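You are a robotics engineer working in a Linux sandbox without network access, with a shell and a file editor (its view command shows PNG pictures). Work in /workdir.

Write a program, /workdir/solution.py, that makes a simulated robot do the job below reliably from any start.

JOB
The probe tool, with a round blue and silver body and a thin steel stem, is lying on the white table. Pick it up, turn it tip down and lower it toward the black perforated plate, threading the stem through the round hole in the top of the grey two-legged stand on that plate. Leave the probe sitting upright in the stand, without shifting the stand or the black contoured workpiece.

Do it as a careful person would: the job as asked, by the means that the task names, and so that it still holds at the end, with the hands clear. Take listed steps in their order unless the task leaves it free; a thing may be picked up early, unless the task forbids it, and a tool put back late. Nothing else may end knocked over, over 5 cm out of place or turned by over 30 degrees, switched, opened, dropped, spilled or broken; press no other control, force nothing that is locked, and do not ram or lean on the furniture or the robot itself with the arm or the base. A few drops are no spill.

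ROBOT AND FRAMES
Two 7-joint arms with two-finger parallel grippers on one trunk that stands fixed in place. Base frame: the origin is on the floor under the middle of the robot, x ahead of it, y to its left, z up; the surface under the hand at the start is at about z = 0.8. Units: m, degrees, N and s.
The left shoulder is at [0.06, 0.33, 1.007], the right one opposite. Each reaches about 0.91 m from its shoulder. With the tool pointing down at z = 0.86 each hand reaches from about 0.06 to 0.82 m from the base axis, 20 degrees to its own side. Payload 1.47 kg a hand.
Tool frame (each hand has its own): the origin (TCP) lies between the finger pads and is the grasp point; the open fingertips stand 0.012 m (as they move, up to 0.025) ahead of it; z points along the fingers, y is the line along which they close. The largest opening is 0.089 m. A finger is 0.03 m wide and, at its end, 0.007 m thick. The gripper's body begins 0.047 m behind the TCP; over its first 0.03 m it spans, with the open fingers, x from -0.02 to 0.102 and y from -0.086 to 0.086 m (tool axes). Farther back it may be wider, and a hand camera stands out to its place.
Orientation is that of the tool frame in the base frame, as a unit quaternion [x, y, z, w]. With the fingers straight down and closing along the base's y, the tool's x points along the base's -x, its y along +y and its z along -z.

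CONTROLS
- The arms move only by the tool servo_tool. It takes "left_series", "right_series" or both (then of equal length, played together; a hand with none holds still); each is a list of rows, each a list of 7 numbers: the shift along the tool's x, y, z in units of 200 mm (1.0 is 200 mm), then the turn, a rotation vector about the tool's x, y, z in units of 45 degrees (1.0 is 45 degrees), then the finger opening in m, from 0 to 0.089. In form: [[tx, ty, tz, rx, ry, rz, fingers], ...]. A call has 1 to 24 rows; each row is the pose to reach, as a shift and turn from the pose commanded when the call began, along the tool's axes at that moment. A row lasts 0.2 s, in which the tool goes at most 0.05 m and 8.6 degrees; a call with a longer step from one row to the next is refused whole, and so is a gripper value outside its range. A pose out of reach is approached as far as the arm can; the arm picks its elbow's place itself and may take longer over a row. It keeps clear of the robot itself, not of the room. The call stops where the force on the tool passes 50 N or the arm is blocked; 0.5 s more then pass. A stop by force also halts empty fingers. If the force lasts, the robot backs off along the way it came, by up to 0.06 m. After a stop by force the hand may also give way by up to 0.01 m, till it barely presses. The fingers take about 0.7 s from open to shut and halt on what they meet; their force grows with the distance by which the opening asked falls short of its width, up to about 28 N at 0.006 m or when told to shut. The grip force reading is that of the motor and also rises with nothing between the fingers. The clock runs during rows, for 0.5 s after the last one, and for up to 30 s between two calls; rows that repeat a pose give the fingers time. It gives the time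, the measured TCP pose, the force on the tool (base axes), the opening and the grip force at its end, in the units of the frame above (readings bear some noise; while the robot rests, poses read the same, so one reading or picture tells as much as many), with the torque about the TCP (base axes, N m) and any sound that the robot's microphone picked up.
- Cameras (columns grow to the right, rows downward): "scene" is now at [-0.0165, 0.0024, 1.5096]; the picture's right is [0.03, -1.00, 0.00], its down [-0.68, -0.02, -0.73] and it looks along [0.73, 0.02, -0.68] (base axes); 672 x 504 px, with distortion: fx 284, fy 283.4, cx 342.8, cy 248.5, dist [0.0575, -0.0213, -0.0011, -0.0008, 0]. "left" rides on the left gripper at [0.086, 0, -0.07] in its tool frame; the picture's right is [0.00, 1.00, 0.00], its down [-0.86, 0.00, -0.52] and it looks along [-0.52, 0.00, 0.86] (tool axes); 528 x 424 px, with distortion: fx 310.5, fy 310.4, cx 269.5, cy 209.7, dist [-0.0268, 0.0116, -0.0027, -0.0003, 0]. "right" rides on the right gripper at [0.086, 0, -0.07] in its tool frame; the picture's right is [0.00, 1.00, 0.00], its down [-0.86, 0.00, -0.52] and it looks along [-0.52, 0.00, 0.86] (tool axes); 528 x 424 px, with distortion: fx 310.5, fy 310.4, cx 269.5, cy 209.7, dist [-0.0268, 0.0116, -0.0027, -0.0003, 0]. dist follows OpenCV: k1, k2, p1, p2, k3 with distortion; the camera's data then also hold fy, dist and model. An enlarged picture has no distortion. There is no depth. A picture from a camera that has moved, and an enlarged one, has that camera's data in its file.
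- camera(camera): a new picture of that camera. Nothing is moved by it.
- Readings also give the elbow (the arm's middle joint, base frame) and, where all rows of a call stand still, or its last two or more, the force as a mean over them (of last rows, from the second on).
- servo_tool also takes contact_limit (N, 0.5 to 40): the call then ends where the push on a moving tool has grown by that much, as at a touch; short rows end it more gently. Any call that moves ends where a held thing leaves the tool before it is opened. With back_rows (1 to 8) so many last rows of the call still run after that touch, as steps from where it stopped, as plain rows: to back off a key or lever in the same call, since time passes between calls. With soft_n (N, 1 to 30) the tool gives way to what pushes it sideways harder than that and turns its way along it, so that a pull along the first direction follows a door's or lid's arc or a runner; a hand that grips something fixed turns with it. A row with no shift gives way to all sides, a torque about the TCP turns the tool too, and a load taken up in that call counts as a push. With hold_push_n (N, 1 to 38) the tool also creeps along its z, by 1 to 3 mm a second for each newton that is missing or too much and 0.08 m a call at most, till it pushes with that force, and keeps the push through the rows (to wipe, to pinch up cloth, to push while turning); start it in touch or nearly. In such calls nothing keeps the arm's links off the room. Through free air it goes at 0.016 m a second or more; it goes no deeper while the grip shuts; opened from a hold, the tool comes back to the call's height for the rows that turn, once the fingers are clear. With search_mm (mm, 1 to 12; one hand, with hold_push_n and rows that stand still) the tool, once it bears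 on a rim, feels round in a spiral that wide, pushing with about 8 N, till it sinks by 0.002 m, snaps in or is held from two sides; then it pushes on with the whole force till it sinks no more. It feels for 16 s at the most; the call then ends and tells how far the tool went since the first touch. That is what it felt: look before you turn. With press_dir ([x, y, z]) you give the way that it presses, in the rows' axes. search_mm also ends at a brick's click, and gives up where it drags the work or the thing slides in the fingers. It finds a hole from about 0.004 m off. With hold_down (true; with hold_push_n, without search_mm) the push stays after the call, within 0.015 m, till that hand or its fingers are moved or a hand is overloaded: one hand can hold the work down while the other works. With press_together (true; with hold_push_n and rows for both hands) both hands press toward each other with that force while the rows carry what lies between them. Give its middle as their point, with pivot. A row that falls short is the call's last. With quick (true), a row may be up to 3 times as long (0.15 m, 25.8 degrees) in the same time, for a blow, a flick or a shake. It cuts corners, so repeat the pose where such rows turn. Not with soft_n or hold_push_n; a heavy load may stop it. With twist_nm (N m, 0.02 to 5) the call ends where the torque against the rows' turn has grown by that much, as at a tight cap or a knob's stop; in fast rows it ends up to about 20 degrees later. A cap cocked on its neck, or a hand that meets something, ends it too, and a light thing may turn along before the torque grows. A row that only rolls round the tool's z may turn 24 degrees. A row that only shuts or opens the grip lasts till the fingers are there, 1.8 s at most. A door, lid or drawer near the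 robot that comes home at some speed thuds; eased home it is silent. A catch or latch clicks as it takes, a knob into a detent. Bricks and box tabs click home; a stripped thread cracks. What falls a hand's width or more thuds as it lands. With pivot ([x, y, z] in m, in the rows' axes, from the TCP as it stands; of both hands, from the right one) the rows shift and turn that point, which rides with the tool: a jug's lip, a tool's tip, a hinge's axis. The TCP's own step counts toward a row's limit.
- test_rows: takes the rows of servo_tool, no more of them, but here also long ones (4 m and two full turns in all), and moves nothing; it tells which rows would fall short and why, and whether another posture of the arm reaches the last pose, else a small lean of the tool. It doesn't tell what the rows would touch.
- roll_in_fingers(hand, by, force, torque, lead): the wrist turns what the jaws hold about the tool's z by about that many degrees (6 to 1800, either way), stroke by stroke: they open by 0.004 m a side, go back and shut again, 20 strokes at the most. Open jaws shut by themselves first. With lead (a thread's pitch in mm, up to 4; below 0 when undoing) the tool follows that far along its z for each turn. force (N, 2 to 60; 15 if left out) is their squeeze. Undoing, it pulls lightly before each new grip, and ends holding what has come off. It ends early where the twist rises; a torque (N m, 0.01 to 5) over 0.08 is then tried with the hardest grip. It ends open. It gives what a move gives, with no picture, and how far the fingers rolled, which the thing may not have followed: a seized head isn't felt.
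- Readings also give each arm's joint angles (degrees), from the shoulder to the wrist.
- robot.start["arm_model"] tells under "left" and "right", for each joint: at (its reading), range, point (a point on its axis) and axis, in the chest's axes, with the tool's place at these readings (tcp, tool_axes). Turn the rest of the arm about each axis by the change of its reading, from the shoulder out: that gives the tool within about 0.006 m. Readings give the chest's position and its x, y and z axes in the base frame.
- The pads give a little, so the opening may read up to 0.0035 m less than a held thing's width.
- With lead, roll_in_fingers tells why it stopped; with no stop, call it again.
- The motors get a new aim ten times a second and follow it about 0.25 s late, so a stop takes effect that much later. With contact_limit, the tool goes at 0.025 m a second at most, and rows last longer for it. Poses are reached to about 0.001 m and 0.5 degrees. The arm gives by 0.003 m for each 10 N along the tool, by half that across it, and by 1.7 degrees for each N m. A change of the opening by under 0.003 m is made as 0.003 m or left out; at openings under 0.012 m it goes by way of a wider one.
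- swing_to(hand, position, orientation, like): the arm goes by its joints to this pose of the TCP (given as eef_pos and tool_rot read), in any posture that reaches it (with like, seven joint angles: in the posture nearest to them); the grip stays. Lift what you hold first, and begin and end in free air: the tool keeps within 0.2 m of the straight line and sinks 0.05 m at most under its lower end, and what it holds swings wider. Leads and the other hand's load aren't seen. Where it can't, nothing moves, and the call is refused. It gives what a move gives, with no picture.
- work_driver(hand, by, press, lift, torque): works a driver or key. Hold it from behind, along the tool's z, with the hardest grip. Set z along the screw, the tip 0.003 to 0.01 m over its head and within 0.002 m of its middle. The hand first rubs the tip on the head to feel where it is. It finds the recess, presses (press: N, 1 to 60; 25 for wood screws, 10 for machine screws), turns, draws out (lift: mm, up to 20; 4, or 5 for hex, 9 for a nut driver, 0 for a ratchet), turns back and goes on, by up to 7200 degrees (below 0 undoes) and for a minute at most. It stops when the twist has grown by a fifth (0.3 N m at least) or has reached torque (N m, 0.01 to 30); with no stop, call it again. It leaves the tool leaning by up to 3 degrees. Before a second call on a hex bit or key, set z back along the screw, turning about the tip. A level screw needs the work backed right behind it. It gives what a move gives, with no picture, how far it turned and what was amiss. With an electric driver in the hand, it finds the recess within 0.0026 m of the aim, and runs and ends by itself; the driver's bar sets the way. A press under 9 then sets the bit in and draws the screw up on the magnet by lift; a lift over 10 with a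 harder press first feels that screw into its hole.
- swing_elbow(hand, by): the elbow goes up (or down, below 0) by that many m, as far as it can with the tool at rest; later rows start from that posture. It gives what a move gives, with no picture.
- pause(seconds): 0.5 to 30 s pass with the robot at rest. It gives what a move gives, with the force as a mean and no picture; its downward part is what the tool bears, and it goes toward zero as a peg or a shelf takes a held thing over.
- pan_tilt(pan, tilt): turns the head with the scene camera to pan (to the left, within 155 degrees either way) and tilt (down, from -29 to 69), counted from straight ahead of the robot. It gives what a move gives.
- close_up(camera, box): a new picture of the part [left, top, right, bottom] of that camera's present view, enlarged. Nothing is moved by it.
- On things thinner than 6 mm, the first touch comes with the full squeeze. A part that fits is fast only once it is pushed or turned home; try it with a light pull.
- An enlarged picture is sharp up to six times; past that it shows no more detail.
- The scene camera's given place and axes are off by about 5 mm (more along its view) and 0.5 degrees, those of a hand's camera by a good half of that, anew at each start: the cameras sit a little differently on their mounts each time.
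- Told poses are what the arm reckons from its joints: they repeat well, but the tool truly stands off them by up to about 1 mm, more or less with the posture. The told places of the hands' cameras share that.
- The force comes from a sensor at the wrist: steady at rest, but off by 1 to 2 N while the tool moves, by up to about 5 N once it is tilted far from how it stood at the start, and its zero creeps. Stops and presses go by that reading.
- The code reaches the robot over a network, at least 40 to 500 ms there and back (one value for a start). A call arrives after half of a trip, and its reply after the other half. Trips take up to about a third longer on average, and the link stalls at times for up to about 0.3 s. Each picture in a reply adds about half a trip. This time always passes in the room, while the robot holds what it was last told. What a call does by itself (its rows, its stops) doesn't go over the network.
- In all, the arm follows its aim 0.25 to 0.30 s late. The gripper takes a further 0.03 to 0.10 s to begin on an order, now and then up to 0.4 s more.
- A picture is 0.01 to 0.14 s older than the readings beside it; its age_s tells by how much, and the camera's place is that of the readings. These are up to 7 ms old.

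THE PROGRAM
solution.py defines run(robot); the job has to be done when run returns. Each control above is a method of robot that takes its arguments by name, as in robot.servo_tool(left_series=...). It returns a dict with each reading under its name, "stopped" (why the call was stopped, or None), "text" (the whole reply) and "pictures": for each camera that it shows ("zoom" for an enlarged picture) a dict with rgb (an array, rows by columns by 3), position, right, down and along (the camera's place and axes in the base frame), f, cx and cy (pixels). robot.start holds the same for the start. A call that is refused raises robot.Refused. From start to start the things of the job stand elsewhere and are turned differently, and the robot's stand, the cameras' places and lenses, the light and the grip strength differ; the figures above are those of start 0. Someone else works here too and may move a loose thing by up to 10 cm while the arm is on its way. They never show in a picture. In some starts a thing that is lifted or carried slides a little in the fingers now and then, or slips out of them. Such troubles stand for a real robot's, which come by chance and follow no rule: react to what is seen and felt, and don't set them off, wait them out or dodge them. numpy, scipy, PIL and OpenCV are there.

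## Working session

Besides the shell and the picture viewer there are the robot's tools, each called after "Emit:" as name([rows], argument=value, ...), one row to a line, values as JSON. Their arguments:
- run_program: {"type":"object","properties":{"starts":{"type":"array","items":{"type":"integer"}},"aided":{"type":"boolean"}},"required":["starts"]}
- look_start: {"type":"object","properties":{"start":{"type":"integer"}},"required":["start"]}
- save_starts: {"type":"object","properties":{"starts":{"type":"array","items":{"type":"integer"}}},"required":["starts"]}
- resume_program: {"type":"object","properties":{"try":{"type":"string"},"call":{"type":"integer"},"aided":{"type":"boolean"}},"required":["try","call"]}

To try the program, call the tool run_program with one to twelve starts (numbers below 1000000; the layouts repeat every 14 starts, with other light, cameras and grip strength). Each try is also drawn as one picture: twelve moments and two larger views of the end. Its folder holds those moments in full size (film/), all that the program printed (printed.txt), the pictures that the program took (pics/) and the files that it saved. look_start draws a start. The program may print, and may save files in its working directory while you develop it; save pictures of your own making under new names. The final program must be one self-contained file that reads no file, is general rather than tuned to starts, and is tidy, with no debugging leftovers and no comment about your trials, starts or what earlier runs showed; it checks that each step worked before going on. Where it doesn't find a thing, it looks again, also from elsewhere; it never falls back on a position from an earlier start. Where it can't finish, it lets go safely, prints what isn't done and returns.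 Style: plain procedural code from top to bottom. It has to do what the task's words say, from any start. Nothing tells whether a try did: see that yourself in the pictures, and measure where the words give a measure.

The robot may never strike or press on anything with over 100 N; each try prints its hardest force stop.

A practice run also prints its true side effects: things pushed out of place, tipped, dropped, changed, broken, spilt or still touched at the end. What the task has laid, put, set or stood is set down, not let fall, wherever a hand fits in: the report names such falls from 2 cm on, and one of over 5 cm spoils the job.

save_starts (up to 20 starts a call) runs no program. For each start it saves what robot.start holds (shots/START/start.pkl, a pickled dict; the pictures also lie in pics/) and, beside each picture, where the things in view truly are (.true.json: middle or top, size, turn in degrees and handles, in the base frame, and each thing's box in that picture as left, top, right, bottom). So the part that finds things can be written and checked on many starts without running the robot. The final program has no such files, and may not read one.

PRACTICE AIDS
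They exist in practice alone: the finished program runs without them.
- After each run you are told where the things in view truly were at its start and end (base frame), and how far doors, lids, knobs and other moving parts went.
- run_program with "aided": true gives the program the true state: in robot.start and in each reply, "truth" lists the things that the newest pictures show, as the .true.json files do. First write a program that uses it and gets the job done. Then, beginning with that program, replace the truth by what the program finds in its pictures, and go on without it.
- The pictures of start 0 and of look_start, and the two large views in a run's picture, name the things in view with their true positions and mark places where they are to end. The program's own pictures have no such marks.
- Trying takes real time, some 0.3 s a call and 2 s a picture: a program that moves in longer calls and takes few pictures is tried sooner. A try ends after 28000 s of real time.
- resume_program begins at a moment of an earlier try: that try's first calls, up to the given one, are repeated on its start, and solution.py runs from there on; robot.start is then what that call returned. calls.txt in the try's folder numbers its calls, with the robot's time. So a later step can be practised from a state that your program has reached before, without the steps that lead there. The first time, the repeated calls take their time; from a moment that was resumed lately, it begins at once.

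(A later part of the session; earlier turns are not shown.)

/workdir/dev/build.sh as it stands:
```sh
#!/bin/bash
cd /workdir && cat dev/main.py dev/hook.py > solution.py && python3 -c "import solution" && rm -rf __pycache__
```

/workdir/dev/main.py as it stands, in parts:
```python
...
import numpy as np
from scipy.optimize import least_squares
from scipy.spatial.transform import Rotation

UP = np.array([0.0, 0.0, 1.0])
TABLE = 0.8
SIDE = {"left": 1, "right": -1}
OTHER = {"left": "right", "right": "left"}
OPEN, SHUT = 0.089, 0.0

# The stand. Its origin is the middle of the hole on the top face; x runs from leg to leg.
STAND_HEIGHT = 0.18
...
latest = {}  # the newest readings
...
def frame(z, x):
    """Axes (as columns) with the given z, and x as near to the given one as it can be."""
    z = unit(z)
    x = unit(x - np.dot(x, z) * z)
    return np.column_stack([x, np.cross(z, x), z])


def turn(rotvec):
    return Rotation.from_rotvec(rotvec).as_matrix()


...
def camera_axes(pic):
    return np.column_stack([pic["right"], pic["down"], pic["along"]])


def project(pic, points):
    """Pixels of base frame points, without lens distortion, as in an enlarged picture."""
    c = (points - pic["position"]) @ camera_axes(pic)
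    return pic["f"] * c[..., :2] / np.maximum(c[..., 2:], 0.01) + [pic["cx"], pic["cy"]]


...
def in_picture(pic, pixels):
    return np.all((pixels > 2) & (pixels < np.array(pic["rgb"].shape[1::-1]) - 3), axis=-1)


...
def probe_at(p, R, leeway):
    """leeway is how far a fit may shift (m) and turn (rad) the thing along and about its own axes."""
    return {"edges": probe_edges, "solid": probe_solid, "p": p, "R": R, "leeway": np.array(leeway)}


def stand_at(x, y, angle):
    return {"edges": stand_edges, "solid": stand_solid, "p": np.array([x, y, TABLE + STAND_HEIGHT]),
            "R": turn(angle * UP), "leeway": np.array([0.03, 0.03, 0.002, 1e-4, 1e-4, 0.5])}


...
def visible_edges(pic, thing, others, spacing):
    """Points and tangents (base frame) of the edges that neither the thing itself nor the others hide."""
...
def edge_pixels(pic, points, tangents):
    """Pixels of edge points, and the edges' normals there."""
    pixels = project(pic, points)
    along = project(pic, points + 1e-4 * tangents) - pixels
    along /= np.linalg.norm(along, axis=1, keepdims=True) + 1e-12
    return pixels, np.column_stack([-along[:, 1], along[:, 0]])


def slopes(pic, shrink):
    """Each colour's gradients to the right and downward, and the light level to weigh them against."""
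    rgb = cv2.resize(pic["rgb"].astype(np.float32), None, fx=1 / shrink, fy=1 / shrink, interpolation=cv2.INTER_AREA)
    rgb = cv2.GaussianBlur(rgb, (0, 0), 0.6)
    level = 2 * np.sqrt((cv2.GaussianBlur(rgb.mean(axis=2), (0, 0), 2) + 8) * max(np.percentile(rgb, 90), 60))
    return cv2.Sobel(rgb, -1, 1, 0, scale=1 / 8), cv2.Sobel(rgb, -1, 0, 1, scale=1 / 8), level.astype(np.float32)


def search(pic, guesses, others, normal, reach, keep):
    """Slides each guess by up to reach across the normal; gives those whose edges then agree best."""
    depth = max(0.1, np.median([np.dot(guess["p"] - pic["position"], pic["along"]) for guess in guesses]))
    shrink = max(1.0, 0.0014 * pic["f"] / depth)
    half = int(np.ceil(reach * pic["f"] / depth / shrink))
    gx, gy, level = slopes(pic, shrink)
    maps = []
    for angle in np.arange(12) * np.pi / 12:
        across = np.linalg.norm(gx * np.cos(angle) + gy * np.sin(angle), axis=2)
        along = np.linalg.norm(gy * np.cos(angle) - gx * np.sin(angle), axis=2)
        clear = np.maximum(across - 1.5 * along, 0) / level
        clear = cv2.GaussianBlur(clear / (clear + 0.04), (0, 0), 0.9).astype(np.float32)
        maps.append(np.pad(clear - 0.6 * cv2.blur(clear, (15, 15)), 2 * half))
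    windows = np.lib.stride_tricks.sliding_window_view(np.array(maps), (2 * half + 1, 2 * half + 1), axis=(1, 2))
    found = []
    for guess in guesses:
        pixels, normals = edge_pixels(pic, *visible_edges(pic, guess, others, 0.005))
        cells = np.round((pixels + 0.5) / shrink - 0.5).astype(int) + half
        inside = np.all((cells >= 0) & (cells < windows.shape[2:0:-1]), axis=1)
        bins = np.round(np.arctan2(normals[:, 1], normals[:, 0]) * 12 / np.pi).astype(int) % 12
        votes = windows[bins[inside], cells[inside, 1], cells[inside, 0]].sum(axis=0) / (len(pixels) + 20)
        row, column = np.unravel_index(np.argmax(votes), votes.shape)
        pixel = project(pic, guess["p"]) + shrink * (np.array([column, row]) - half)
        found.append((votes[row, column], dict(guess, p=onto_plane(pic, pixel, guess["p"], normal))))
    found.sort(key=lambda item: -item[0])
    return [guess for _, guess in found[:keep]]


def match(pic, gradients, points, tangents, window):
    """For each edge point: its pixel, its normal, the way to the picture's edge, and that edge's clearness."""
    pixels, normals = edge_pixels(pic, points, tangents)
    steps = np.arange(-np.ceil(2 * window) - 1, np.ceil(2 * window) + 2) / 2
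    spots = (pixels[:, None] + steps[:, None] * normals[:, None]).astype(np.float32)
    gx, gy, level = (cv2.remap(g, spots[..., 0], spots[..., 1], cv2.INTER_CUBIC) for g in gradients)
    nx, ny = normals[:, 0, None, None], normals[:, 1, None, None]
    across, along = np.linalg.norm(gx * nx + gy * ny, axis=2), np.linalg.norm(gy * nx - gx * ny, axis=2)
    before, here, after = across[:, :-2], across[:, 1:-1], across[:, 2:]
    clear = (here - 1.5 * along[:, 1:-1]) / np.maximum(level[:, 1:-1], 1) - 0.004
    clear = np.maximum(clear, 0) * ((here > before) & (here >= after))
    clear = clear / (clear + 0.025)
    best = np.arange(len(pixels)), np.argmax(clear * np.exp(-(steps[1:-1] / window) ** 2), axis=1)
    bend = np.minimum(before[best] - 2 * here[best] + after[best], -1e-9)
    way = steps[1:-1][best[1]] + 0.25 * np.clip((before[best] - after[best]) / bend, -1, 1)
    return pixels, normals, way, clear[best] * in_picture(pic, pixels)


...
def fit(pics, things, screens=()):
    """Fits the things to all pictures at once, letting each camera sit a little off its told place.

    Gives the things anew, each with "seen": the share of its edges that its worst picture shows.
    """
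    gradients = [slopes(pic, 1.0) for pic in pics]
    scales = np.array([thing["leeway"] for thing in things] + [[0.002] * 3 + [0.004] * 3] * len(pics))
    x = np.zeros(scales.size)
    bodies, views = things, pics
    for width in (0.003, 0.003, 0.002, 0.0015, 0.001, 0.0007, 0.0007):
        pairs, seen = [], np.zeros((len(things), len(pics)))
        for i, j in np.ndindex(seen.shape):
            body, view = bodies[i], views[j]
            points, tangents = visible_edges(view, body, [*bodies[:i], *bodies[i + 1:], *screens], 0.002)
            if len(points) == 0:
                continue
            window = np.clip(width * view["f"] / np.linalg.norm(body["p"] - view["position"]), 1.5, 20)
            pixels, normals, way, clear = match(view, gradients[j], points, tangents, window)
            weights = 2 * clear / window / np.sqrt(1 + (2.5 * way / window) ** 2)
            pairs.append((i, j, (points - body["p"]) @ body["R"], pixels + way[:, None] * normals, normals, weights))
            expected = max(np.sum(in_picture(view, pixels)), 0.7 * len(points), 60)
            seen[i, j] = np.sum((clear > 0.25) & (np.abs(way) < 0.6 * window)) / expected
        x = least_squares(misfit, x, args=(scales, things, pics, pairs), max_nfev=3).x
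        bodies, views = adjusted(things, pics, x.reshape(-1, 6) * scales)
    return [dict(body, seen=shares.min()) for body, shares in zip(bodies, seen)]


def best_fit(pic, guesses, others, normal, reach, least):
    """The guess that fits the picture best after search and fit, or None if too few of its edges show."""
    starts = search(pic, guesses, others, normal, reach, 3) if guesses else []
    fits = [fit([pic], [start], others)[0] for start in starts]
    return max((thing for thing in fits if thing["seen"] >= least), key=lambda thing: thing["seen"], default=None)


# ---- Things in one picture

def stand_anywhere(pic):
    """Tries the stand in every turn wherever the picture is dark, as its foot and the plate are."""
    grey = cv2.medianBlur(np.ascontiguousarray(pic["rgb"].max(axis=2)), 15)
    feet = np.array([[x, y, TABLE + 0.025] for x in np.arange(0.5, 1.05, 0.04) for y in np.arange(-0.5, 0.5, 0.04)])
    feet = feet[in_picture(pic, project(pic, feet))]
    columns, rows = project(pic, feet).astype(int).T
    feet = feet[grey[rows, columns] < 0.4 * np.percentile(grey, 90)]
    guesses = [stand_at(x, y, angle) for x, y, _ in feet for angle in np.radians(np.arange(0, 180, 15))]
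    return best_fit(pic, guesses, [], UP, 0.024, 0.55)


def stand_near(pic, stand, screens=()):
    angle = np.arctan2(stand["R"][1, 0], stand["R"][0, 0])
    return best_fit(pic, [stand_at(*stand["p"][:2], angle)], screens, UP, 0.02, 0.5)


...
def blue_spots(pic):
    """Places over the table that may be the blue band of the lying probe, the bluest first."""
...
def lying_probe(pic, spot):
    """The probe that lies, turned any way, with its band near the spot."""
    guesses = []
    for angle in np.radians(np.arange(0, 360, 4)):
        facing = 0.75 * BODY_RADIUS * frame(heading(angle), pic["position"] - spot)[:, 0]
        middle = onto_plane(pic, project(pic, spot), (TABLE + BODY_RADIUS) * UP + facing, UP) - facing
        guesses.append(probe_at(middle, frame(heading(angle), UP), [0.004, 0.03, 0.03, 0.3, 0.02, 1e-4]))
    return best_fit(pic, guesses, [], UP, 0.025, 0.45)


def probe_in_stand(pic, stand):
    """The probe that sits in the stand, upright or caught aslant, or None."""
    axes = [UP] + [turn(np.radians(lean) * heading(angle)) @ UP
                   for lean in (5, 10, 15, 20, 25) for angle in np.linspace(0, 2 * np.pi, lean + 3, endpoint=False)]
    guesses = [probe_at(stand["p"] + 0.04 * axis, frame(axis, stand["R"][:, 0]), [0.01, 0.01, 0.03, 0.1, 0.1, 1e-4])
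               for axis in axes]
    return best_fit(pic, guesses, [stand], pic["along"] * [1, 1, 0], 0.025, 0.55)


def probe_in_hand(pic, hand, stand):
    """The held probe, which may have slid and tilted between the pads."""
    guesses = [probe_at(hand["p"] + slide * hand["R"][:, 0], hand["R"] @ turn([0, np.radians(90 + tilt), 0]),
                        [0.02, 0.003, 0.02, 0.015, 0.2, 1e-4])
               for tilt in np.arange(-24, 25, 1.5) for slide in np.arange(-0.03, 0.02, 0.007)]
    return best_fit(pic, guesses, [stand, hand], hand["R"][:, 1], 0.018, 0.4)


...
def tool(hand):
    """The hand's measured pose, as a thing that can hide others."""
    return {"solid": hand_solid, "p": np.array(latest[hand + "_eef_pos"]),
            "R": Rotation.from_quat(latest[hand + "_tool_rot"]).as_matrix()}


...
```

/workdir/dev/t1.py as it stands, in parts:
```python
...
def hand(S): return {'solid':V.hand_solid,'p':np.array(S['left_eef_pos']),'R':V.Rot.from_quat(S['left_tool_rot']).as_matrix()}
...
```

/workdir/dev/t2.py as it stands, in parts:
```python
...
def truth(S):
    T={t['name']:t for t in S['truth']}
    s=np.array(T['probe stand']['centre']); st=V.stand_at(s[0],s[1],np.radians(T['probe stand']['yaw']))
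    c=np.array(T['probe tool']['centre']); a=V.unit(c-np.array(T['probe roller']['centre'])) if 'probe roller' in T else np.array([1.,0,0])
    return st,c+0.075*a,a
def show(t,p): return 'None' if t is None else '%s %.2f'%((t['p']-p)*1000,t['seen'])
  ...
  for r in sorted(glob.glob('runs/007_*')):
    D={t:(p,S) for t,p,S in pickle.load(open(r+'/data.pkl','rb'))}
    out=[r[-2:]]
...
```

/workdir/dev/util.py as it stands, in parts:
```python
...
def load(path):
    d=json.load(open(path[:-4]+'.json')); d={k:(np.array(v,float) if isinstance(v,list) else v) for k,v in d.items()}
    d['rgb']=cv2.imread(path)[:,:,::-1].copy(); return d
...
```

```bash
cd /workdir && cat > dev/sel.py <<'EOF'
# sel.py out cols width run:idx,idx ...
import sys,pickle,cv2,numpy as np,glob
out=sys.argv[1]; cols=int(sys.argv[2]); W=int(sys.argv[3]); ims=[]
for a in sys.argv[4:]:
    d,ix=a.split(':'); D=pickle.load(open('runs/'+d+'/data.pkl','rb'))
    for k in ix.split(','):
        tag,p,S=D[int(k)]
        i=cv2.resize(p['rgb'][:,:,::-1],(W,int(W*0.78)),interpolation=cv2.INTER_AREA); cv2.putText(i,d.split('_')[-1]+' '+tag,(3,12),0,0.42,(0,255,255),1); ims.append(i)
H=ims[0].shape[0]
M=np.zeros(((len(ims)+cols-1)//cols*H,cols*W,3),np.uint8)
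for k,i in enumerate(ims): M[k//cols*H:k//cols*H+H,k%cols*W:k%cols*W+W]=i
cv2.imwrite(out,M)
EOF
grep -h pic runs/011_start31/log.txt | awk '{printf $3" "}'; python3 dev/sel.py /tmp/m.png 4 480 011_start31:9,11,13,-2 011_start34:9,11,13,-2 011_start33:9,11,13,-2
```

```text
00_turn_head_scene 01_find_stand_scene 02_turn_head_scene 03_find_probe_scene 04_inspect_stand_right 05_probe_under_left 06_probe_under_left done 07_turn_head_scene 08_measure_right 09_measure_scene 10_measure_right 11_measure_scene 12_measure_right 13_measure_scene 14_measure_right 15_measure_right 16_measure_scene 17_inspect_stand_right 
```

View /tmp/m.png

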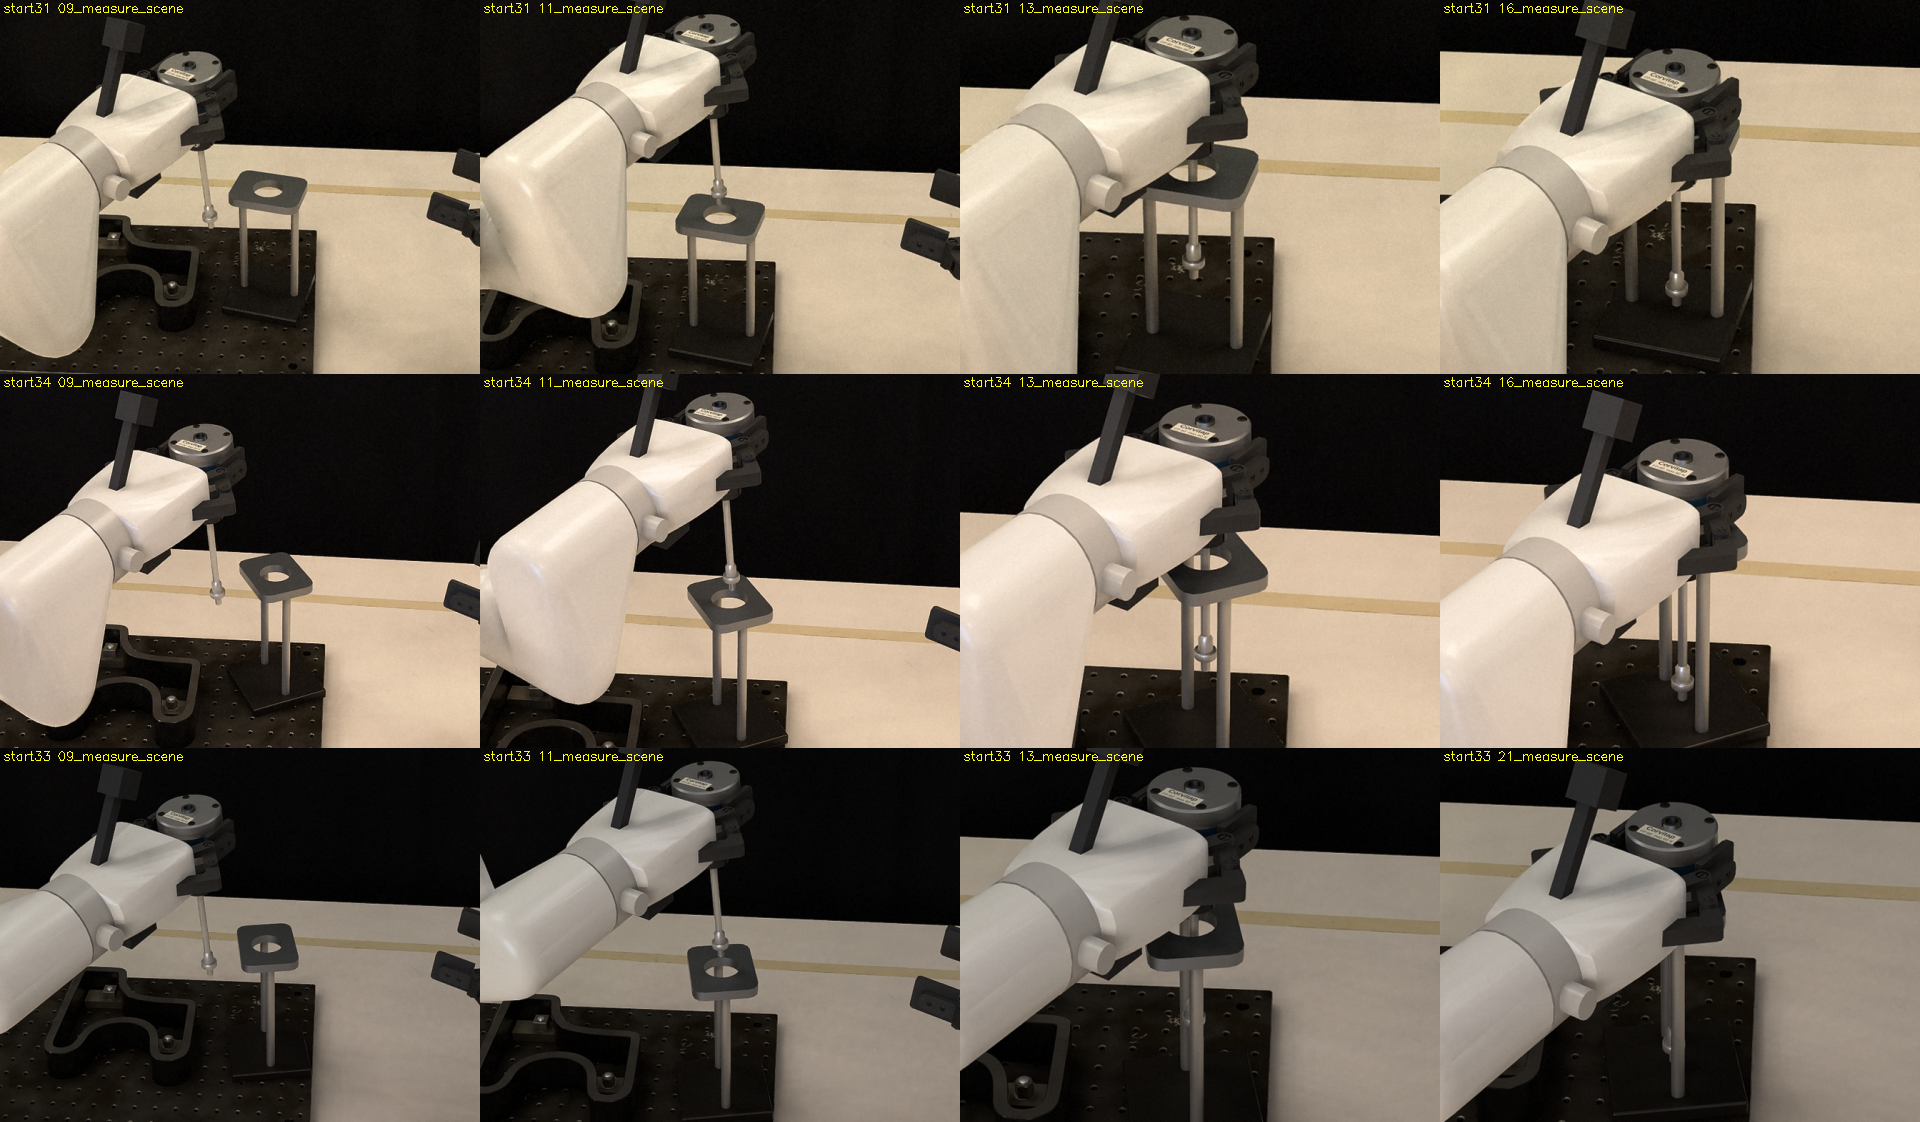

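```bash
cd /workdir && python3 - <<'EOF'
s=open('dev/main.py').read()
a=s.index('def search(pic, guesses'); b=s.index('def match(pic')
s=s[:a]+'''def edge_maps(pic, shrink, margin):
    """For twelve directions, how clear an edge the shrunken picture has at each pixel."""
    gx, gy, level = slopes(pic, shrink)
    maps = []
    for angle in np.arange(12) * np.pi / 12:
        across = np.linalg.norm(gx * np.cos(angle) + gy * np.sin(angle), axis=2)
        along = np.linalg.norm(gy * np.cos(angle) - gx * np.sin(angle), axis=2)
        clear = np.maximum(across - 1.5 * along, 0) / level
        clear = cv2.GaussianBlur(clear / (clear + 0.04), (0, 0), 0.9).astype(np.float32)
        maps.append(np.pad(clear - 0.6 * cv2.blur(clear, (15, 15)), margin))
    return np.array(maps)


def votes(pic, guesses, others, shifts):
    """How well the edges of each guess, after each of the shifts, agree with the picture."""
    depth = max(0.1, np.median([np.dot(guess["p"] - pic["position"], pic["along"]) for guess in guesses]))
    shrink = max(1.0, GRID * pic["f"] / depth)
    half = int(np.ceil(np.abs(shifts @ camera_axes(pic)[:, :2]).max() * pic["f"] / depth / shrink)) + 1
    windows = sliding_window_view(edge_maps(pic, shrink, 2 * half), (2 * half + 1, 2 * half + 1), axis=(1, 2))
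    scores = []
    for guess in guesses:
        pixels, normals = edge_pixels(pic, *visible_edges(pic, guess, others, 0.005))
        cells = np.round((pixels + 0.5) / shrink - 0.5).astype(int) + half
        inside = np.all((cells >= 0) & (cells < windows.shape[2:0:-1]), axis=1)
        bins = np.round(np.arctan2(normals[:, 1], normals[:, 0]) * 12 / np.pi).astype(int) % 12
        total = windows[bins[inside], cells[inside, 1], cells[inside, 0]].sum(axis=0) / (len(pixels) + 20)
        moves = (project(pic, guess["p"] + shifts) - project(pic, guess["p"])) / shrink
        scores.append(map_coordinates(total, moves[:, ::-1].T + half, order=1))
    return np.array(scores)


'''+s[b:]
a=s.index('def best_fit('); b=s.index('# ---- Things in one picture')
s=s[:a]+'''def best_fit(pics, guesses, others, axes, reach, least):
    """Shifts the guesses by up to reach along the axes and fits the best; None if too few edges show."""
    if not guesses:
        return None
    steps = np.meshgrid(*[GRID * np.arange(-round(far / GRID), round(far / GRID) + 1) for far in reach])
    shifts = np.reshape(steps, (3, -1)).T @ axes.T
    scores = sum(votes(pic, guesses, others, shifts) for pic in pics)
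    starts = [dict(guesses[k], p=guesses[k]["p"] + shifts[np.argmax(scores[k])])
              for k in np.argsort(-scores.max(axis=1))[:3]]
    fits = [fit(pics, [start], others)[0] for start in starts]
    return max((thing for thing in fits if thing["seen"] >= least), key=lambda thing: thing["seen"], default=None)


'''+s[b:]
s=s.replace("# ---- Things in one picture","# ---- Finding things in pictures")
s=s.replace("from scipy.optimize","from numpy.lib.stride_tricks import sliding_window_view\nfrom scipy.ndimage import map_coordinates\nfrom scipy.optimize")
s=s.replace('OPEN, SHUT = 0.089, 0.0\n','OPEN, SHUT = 0.089, 0.0\nGRID = 0.0014  # step of the coarse search in pictures\n')
s=s.replace("best_fit(pic, guesses, [], UP, 0.024, 0.55)","best_fit([pic], guesses, [], BASE, (0.024, 0.024, 0), 0.55)")
s=s.replace("best_fit(pic, [stand_at(*stand[\"p\"][:2], angle)], screens, UP, 0.02, 0.5)","best_fit([pic], [stand_at(*stand[\"p\"][:2], angle)], screens, BASE, (0.025, 0.025, 0), 0.5)")
s=s.replace("best_fit(pic, guesses, [], UP, 0.025, 0.45)","best_fit([pic], guesses, [], BASE, (0.025, 0.025, 0), 0.45)")
s=s.replace('best_fit(pic, guesses, [stand], pic["along"] * [1, 1, 0], 0.025, 0.55)','best_fit([pic], guesses, [stand], frame(UP, pic["along"]), (0, 0.02, 0.025), 0.55)')
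s=s.replace('def probe_in_hand(pic, hand, stand):','def probe_in_hand(pics, hand, stand):').replace('best_fit(pic, guesses, [stand, hand], hand["R"][:, 1], 0.018, 0.4)','best_fit(pics, guesses, [stand, hand], hand["R"], (0.004, 0.006, 0.017), 0.4)')
s=s.replace('UP = np.array([0.0, 0.0, 1.0])\n','BASE = np.eye(3)\nUP = BASE[2]\n')
s=s.replace('''    Gives the things anew, each with "seen": the share of its edges that its worst picture shows.''','''    Gives the things anew, each with "seen": the share of its edges that the pictures show.''').replace("seen=shares.min()","seen=shares.mean()")
open('dev/main.py','w').write(s)
EOF
cat > dev/draw.py <<'EOF'
import sys; sys.path.insert(0,'dev')
import cv2,numpy as np
def draw(V,pic,things,screens=(),k=2,W=None):
    im=cv2.resize((255*(pic['rgb'][:,:,::-1]/255.)**0.7).astype(np.uint8),None,fx=k,fy=k,interpolation=cv2.INTER_CUBIC)
    g=V.slopes(pic,1.0)
    for i,t in enumerate(things):
        P,T=V.visible_edges(pic,t,things[:i]+things[i+1:]+list(screens),0.002)
        if not len(P): continue
        px,n,way,clear=V.match(pic,g,P,T,2.0)
        for q,w,c in zip(px,way,clear):
            col=(0,255,0) if c>0.25 and abs(w)<1 else (0,0,255)
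            cv2.circle(im,(int(((q[0]+.5)*k-.5)*16),int(((q[1]+.5)*k-.5)*16)),16,col,-1,cv2.LINE_AA,4)
    return im
def boxes(V,im,pic,hand,k=2):
    import itertools
    for lo,hi in V.HAND_BOXES:
        for sg in (1,-1):
            C=np.array(list(itertools.product(*zip(lo,hi))))*[1,sg,1]
            q=(V.project(pic,C@hand['R'].T+hand['p'])+.5)*k-.5
            for i in range(8):
                for j in range(i):
                    if bin(i^j).count('1')==1: cv2.line(im,tuple(q[i].astype(int)),tuple(q[j].astype(int)),(255,255,0),1,cv2.LINE_AA)
    return im
def grid(ims,cols):
    H=max(i.shape[0] for i in ims);W=max(i.shape[1] for i in ims)
    M=np.zeros(((len(ims)+cols-1)//cols*H,cols*W,3),np.uint8)
    for k,i in enumerate(ims): M[k//cols*H:k//cols*H+i.shape[0],k%cols*W:k%cols*W+i.shape[1]]=i
    return M
EOF
cat > dev/t3.py <<'EOF'
import sys,pickle,time,glob; sys.path.insert(0,'dev')
import main as V, numpy as np, cv2, draw
from t2 import truth,show
np.set_printoptions(precision=1,suppress=True,linewidth=200)
ims=[]
for r in sorted(glob.glob('runs/011_*')):
    D=pickle.load(open(r+'/data.pkl','rb'))
    for k,(tag,p,S) in enumerate(D):
        if 'probe_under' in tag:
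            st,c,a=truth(S); print(r[-2:],tag,show(V.lying_probe(p,V.blue_spots(p)[0]),c))
        if not tag.endswith('measure_scene'): continue
        st,c,a=truth(S); V.latest.update(S); h=V.tool('left'); t=time.time()
        nominal=V.probe_at(h['p'],h['R']@V.turn([0,np.pi/2,0]),[0]*6)
        side=D[k-1][1]
        s1=V.stand_near(side,st,[h,nominal]); s2=V.stand_near(p,st,[h,nominal])
        pics=[side]+([dict(p,position=p['position']+s1['p']-s2['p'])] if s2 else [])
        pr=V.probe_in_hand(pics,h,s1)
        out=[r[-2:],tag[:2],'h %.0f'%((c[2]-0.98)*1000),show(s1,st['p']),show(s2,st['p'])]
        if pr:
            s3,pr=V.fit(pics,[s1,pr],[h]); out+=['probe',show(pr,c-st['p']+s3['p']),(pr['R'][:2,2]-a[:2])*100,'held',(pr['p']-h['p'])@h['R']*1000,pr['R'][:,2]@h['R'][:,1:]*100]
            if k in(13,) : ims+=[draw.boxes(V,draw.draw(V,q,[s3,pr],[h],k=1.0 if q is not side else 1.2),q,h,1.0 if q is not side else 1.2) for q in pics]
        print(*out,'%.1fs'%(time.time()-t))
cv2.imwrite('/tmp/m.png',draw.grid(ims[2:8:2]+ims[3:8:2],3))
EOF
export OMP_NUM_THREADS=1 OPENBLAS_NUM_THREADS=1; python3 dev/t3.py
```

```text
30 05_probe_under_left [ 0.9 -0.7  1.6] 0.80
30 06_probe_under_left [ 0.2 -0.7  1.9] 0.81
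30 09 h 187 [-2.7 -4.4  1. ] 0.84 [-1.7  8.7  0.5] 0.88 probe [ 1.9 -0.7 -0.3] 0.80 [ 1.3 -0.5] held [-0.8  5.1 -4.6] [-0.1  0.3] 2.2s
30 11 h 190 [-2.6 -4.6  0.8] 0.78 [-1.5  8.2  0.5] 0.89 probe [ 0.9 -0.7 -0.4] 0.79 [ 0.5 -0.1] held [-1.3  4.7 -4.7] [-0.3  0.1] 2.1s
30 13 h 81 [-2.5 -4.1  0.8] 0.79 [-3.   8.   1.2] 0.94 probe [ 1.  -0.9  0.5] 0.80 [ 0.6 -0.6] held [-1.6  4.6 -7.8] [-0.1  0.3] 2.1s
30 16 h 57 [-2.6 -3.9  0.7] 0.79 [-4.5  7.9  1. ] 0.94 probe [ 0.3 -0.9  0.1] 0.84 [-0.2 -0.4] held [-2.4  3.8 -8.3] [-0.1  0. ] 2.0s
30 18 h 62 [-2.6 -4.   0.7] 0.78 [-5.5  7.8  1.2] 0.95 probe [ 1.3 -0.4  1.7] 0.78 [ 1.1 -0.4] held [ 0.1  4.1 -7.8] [-0.3 -0. ] 2.0s
30 21 h 57 [-2.6 -3.8  0.7] 0.78 [-3.9  8.   0.9] 0.94 probe [-0.3 -0.9  0.3] 0.74 [-0.1 -0.7] held [-1.6  5.1 -8. ] [0.7 0.2] 2.0s
30 23 h 63 [-2.6 -3.8  0.7] 0.80 [-5.4  7.7  1.2] 0.95 probe [-0.5 -0.3  1.2] 0.75 [-0.1 -0.5] held [ 0.   4.8 -8. ] [-0.   0.1] 2.0s
30 26 h 57 [-2.7 -3.9  0.7] 0.79 [-4.4  7.9  1. ] 0.94 probe [ 1.5 -1.2  1.9] 0.77 [ 1.1 -1. ] held [-0.3  3.9 -8.1] [-0.3  0. ] 2.1s
31 05_probe_under_left [-2.   0.4 -2.7] 0.73
31 06_probe_under_left [-1.4  0.3 -2.1] 0.75
31 09 h 186 [0.9 1.7 0.4] 0.78 [12.4 10.4 -1.9] 0.92 probe [-0.7 -1.9 -0.4] 0.84 [-0.5 -0.6] held [-4.8 -1.1 -3.1] [ 0.  -0.3] 2.1s
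31 11 h 191 [1.  1.7 0.3] 0.78 [12.6 10.2 -2.1] 0.89 probe [ 0.4 -0.2 -0.1] 0.80 [ 0.2 -0.2] held [-4.4 -1.9 -3.4] [ 0.  -0.2] 2.1s
31 13 h 80 [1.  2.  0.4] 0.73 [14.  10.1 -1.4] 0.95 probe [ -0.1  -0.1 -10.1] 0.65 [-0.4 -0. ] held [-12.   -1.9  -5. ] [-0.1 -0.3] 2.0s
31 16 h 27 [1.5 2.5 0.1] 0.90 [20.3  9.4  0. ] 0.92 probe [ 1.7 -0.1 -7.8] 0.69 [ 1.1 -0. ] held [-9.9 -0.9 -5.9] [ 0.1 -0. ] 1.9s
33 05_probe_under_left [-3.  -2.  -0.1] 0.83
33 06_probe_under_left [-2.4 -1.7  1. ] 0.78
33 09 h 194 [2.  0.7 1.5] 0.89 [ 4.7  8.7 -0.8] 0.86 probe [ 1.8 -1.6 -9.8] 0.66 [-0.1 -0.8] held [-3.3 -0.4  1.3] [ 0.3 -0.1] 2.1s
33 11 h 190 [2.3 0.8 1.4] 0.89 [ 4.7  8.4 -0.8] 0.85 probe [ 2.9 -1.9 -9.3] 0.68 [ 1.7 -1.1] held [-4.2 -1.8  1.4] [0.2 0.1] 2.0s
33 13 h 81 [2.2 1.2 1.3] 0.90 [-3.3  7.9 -0.6] 0.89 probe [ 1.6 -0.9  0.1] 0.79 [ 1.3 -0.6] held [ 2.7 -3.7  4.3] [ 0.1 -0.4] 1.9s
33 16 h 40 [2.8 1.4 1.1] 0.92 [-12.3   7.    0. ] 0.95 probe [-0.1  0.1 -0.5] 0.81 [ 0.6 -0.1] held [ 2.9 -4.4  6.3] [-0.1 -0.5] 1.9s
33 18 h 43 [2.7 1.3 1.2] 0.96 [-13.    7.1   0. ] 0.91 probe [ 0.2  0.2 -0.5] 0.77 [0.7 0.1] held [ 3.5 -4.3  6. ] [-0.2 -0.4] 2.0s
33 21 h 27 [2.6 1.2 1. ] 0.93 [0.7 7.4 0. ] 0.95 probe [ 0.8 -1.2 -8. ] 0.59 [ 0.9 -0.8] held [-3.7 -2.   2.2] [-0.2 -0.4] 1.9s
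34 05_probe_under_left [-0.6  2.1 -1.1] 0.72
34 06_probe_under_left [-0.5  1.7 -0.3] 0.71
34 09 h 191 [-1.6  3.9  1.1] 0.83 [ 8.3 -1.3 -2.4] 0.91 probe [  1.7  -0.9 -11.7] 0.63 [ 0.8 -1.5] held [-10.2  -4.5  -1.2] [0.4 0.3] 2.1s
34 11 h 188 [-1.5  3.9  1. ] 0.87 [ 8.2 -1.6 -2.3] 0.91 probe [ -1.6  -7.5 -15.1] 0.37 [-0.8  0. ] held [-11.9   2.   -1.6] [ 0.4 -1.2] 2.0s
34 13 h 80 [-1.4  3.6  1.1] 0.88 [ 6.1 -1.7 -2.3] 0.94 probe [ -0.4  -0.7 -10.6] 0.55 [-0.1 -0.3] held [-7.7 -2.  -2.7] [0.3 0. ] 2.0s
34 16 h 27 [-0.9  4.   1.3] 0.94 [-0.6 -1.9  0. ] 0.96 probe [  1.4  -0.1 -15. ] 0.68 [1.5 0.1] held [-10.6  -4.2  -1.5] [-0.2  0.3] 1.9s
```

View /tmp/m.png

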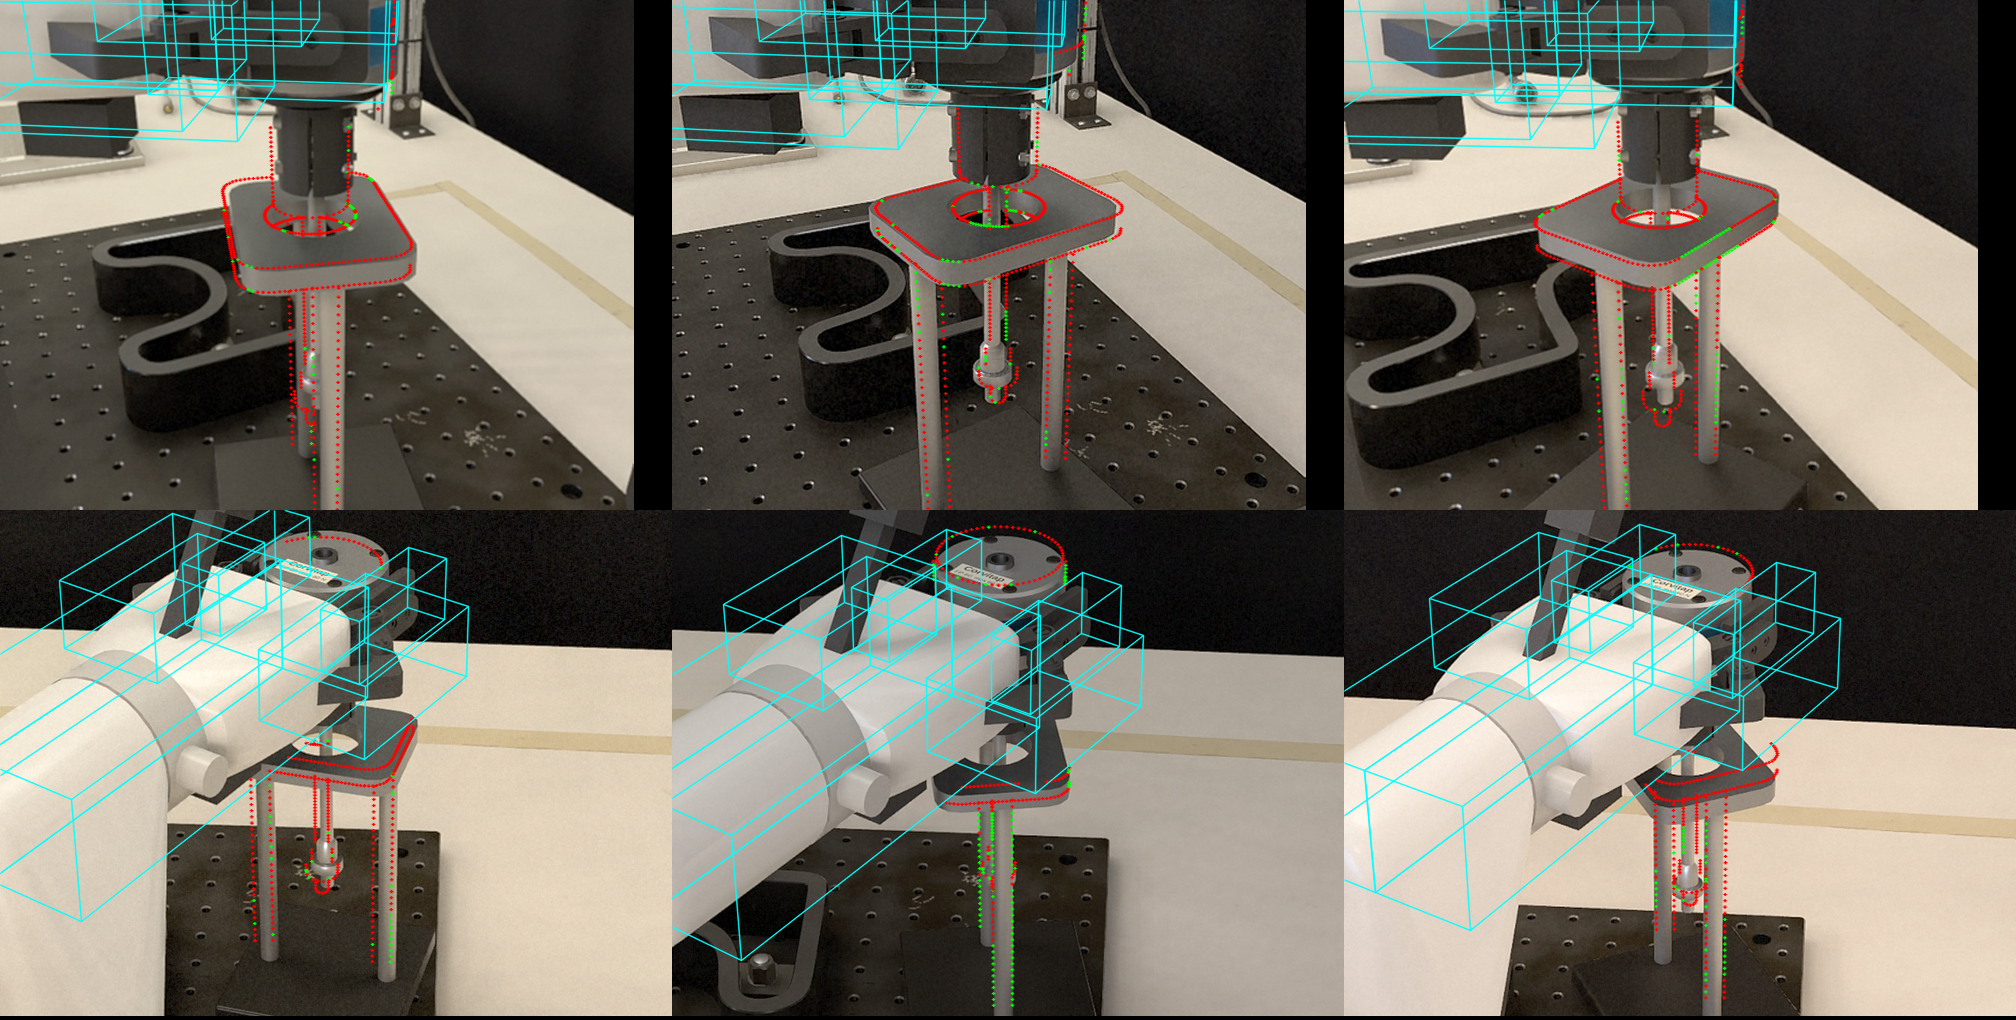

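```bash
cd /workdir && python3 - <<'EOF'
s=open('dev/main.py').read()
s=s.replace('''    Gives the things anew, each with "seen": the share of its edges that the pictures show.''','''    Gives the things anew, each with "views" (the pictures with their cameras set right), "hits" (how many
    of its edge points they show) and "seen" (the share of them).''')
s=s.replace('''        pairs, seen = [], np.zeros((len(things), len(pics)))
        for i, j in np.ndindex(seen.shape):''','''        pairs, hits, expected = [], np.zeros(len(things)), np.zeros(len(things))
        for i, j in np.ndindex(len(things), len(pics)):''')
s=s.replace('''            expected = max(np.sum(in_picture(view, pixels)), 0.7 * len(points), 60)
            seen[i, j] = np.sum((clear > 0.25) & (np.abs(way) < 0.6 * window)) / expected
''','''            hits[i] += np.sum((clear > 0.25) & (np.abs(way) < 0.6 * window))
            expected[i] += max(np.sum(in_picture(view, pixels)), 0.7 * len(points))
''')
s=s.replace('''    return [dict(body, seen=shares.mean()) for body, shares in zip(bodies, seen)]''','''    return [dict(body, views=views, hits=hits[i], seen=hits[i] / max(expected[i], 60)) for i, body in enumerate(bodies)]''')
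s=s.replace('key=lambda thing: thing["seen"], default=None)','key=lambda thing: thing["hits"], default=None)')
s=s.replace('.sum(axis=0) / (len(pixels) + 20)','.sum(axis=0)')
open('dev/main.py','w').write(s)
s=open('dev/t3.py').read()
s=s.replace("pics=[side]+([dict(p,position=p['position']+s1['p']-s2['p'])] if s2 else [])","pics=[dict(f['views'][0],position=f['views'][0]['position']+s1['p']-f['p']) for f in (s1,s2) if f]")
s=s.replace("k=1.0 if q is not side else 1.2),q,h,1.0 if q is not side else 1.2) for q in pics]","k=1.0 if q['rgb'].shape[1]>600 else 1.2),q,h,1.0 if q['rgb'].shape[1]>600 else 1.2) for q in pr['views']]")
open('dev/t3.py','w').write(s)
EOF
export OMP_NUM_THREADS=1 OPENBLAS_NUM_THREADS=1; python3 dev/t3.py
```

```text
30 05_probe_under_left [ 0.9 -0.7  1.6] 0.80
30 06_probe_under_left [ 0.2 -0.7  1.9] 0.81
30 09 h 187 [-2.7 -4.4  1. ] 0.84 [-1.7  8.7  0.5] 0.88 probe [ 1.9 -0.7 -0.4] 0.80 [ 1.3 -0.5] held [-1.1  5.2 -4.7] [-0.1  0.2] 1.9s
30 11 h 190 [-2.6 -4.6  0.8] 0.78 [-1.5  8.2  0.5] 0.89 probe [ 0.8 -0.6 -0.4] 0.77 [ 0.4 -0. ] held [-1.7  4.8 -4.8] [-0.3  0.1] 1.8s
30 13 h 81 [-2.5 -4.1  0.8] 0.79 [-3.   8.   1.2] 0.94 probe [ 1.  -0.9  0.5] 0.79 [ 0.6 -0.5] held [-2.2  4.6 -7.9] [-0.1  0.3] 1.8s
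30 16 h 57 [-2.6 -3.9  0.7] 0.79 [-4.5  7.9  1. ] 0.94 probe [ 0.3 -0.9  0. ] 0.82 [-0.1 -0.4] held [-3.   4.7 -8.4] [-0.2  0. ] 1.8s
30 18 h 62 [-2.6 -4.   0.7] 0.78 [-5.5  7.8  1.2] 0.95 probe [ 1.3 -0.4 -0.6] 0.81 [ 1.1 -0.4] held [-2.8  4.6 -8.3] [-0.3 -0.1] 1.8s
30 21 h 57 [-2.6 -3.8  0.7] 0.78 [-3.9  8.   0.9] 0.94 probe [ 0.2 -0.   0.1] 0.81 [ 0.2 -0.1] held [-2.7  4.4 -8.2] [-0.   0.2] 1.8s
30 23 h 63 [-2.6 -3.8  0.7] 0.80 [-5.4  7.7  1.2] 0.95 probe [-0.4 -0.1 -0.9] 0.83 [-0.1 -0.4] held [-2.9  4.8 -8.5] [-0.2  0.1] 1.8s
30 26 h 57 [-2.7 -3.9  0.7] 0.79 [-4.4  7.9  1. ] 0.94 probe [ 1.5 -1.2 -0. ] 0.79 [ 1. -1.] held [-2.8  4.5 -8.4] [-0.2  0. ] 1.8s
31 05_probe_under_left [-2.   0.4 -2.7] 0.73
31 06_probe_under_left [-1.4  0.3 -2.1] 0.75
31 09 h 186 [0.9 1.7 0.4] 0.78 [12.4 10.4 -1.9] 0.92 probe [-0.6 -2.  -0.3] 0.83 [-0.5 -0.6] held [-4.2 -1.3 -3. ] [ 0.1 -0.2] 1.9s
31 11 h 191 [1.  1.7 0.3] 0.78 [12.6 10.2 -2.1] 0.89 probe [ 0.6 -0.2 -0.1] 0.79 [ 0.3 -0.3] held [-3.8 -2.1 -3.4] [ 0.  -0.2] 1.8s
31 13 h 80 [1.  2.  0.4] 0.73 [14.  10.1 -1.4] 0.95 probe [-0.4 -0.4  0.2] 0.74 [-0.6 -0.2] held [-3.3 -2.4 -3.4] [ 0.2 -0.4] 1.7s
31 16 h 27 [1.5 2.5 0.1] 0.90 [20.3  9.4  0. ] 0.92 probe [ 1.8 -0.  -9.8] 0.64 [ 1.1 -0. ] held [-11.2  -0.9  -6.2] [ 0.  -0.1] 1.7s
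33 05_probe_under_left [-3.  -2.  -0.1] 0.83
33 06_probe_under_left [-2.4 -1.7  1. ] 0.78
33 09 h 194 [2.  0.7 1.5] 0.89 [ 4.7  8.7 -0.8] 0.86 probe [ 0.9 -0.8 -1.5] 0.79 [-0.2 -0.4] held [ 3.8 -1.2  2.2] [ 0.  -0.4] 1.8s
33 11 h 190 [2.3 0.8 1.4] 0.89 [ 4.7  8.4 -0.8] 0.85 probe [ 1.9 -1.2 -0. ] 0.82 [ 1.5 -0.8] held [ 3.7 -2.3  1.7] [ 0.1 -0.3] 1.8s
33 13 h 81 [2.2 1.2 1.3] 0.90 [-3.3  7.9 -0.6] 0.89 probe [ 1.6 -1.   0.1] 0.79 [ 1.3 -0.6] held [ 2.5 -3.9  4.3] [ 0.1 -0.4] 1.7s
33 16 h 40 [2.8 1.4 1.1] 0.92 [-12.3   7.    0. ] 0.95 probe [-0.1  0.  -0.5] 0.83 [ 0.5 -0.1] held [ 2.4 -4.6  6.3] [-0.  -0.5] 1.6s
33 18 h 43 [2.7 1.3 1.2] 0.96 [-13.    7.1   0. ] 0.91 probe [ 0.1 -0.  -0.4] 0.74 [0.7 0.3] held [ 2.8 -4.2  5.8] [-0.3 -0.4] 1.7s
33 21 h 27 [2.6 1.2 1. ] 0.93 [0.7 7.4 0. ] 0.95 probe [ 0.7 -1.1 -0.6] 0.66 [ 0.8 -0.7] held [ 2.2 -2.2  1.6] [-0.2 -0.5] 1.7s
34 05_probe_under_left [-0.6  2.1 -1.1] 0.72
34 06_probe_under_left [-0.5  1.7 -0.3] 0.71
34 09 h 191 [-1.6  3.9  1.1] 0.83 [ 8.3 -1.3 -2.4] 0.91 probe [ 0.7 -1.   1.2] 0.84 [ 1.  -0.9] held [ 2.9 -3.4 -2.1] [-0.1  0.1] 1.8s
34 11 h 188 [-1.5  3.9  1. ] 0.87 [ 8.2 -1.6 -2.3] 0.91 probe [ 0.6 -0.5  0.2] 0.82 [ 0.4 -0.1] held [ 2.7 -4.  -1.7] [-0.1 -0.1] 1.7s
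34 13 h 80 [-1.4  3.6  1.1] 0.88 [ 6.1 -1.7 -2.3] 0.94 probe [ 0.2  0.4 -0.2] 0.77 [0.3 0.5] held [ 2.1 -3.4 -0.6] [-0.6  0. ] 1.7s
34 16 h 27 [-0.9  4.   1.3] 0.94 [-0.6 -1.9  0. ] 0.96 probe [ 1.4 -0.  -0.6] 0.66 [1.4 0.1] held [ 2.1 -4.4 -0.2] [-0.2  0.1] 1.6s
```

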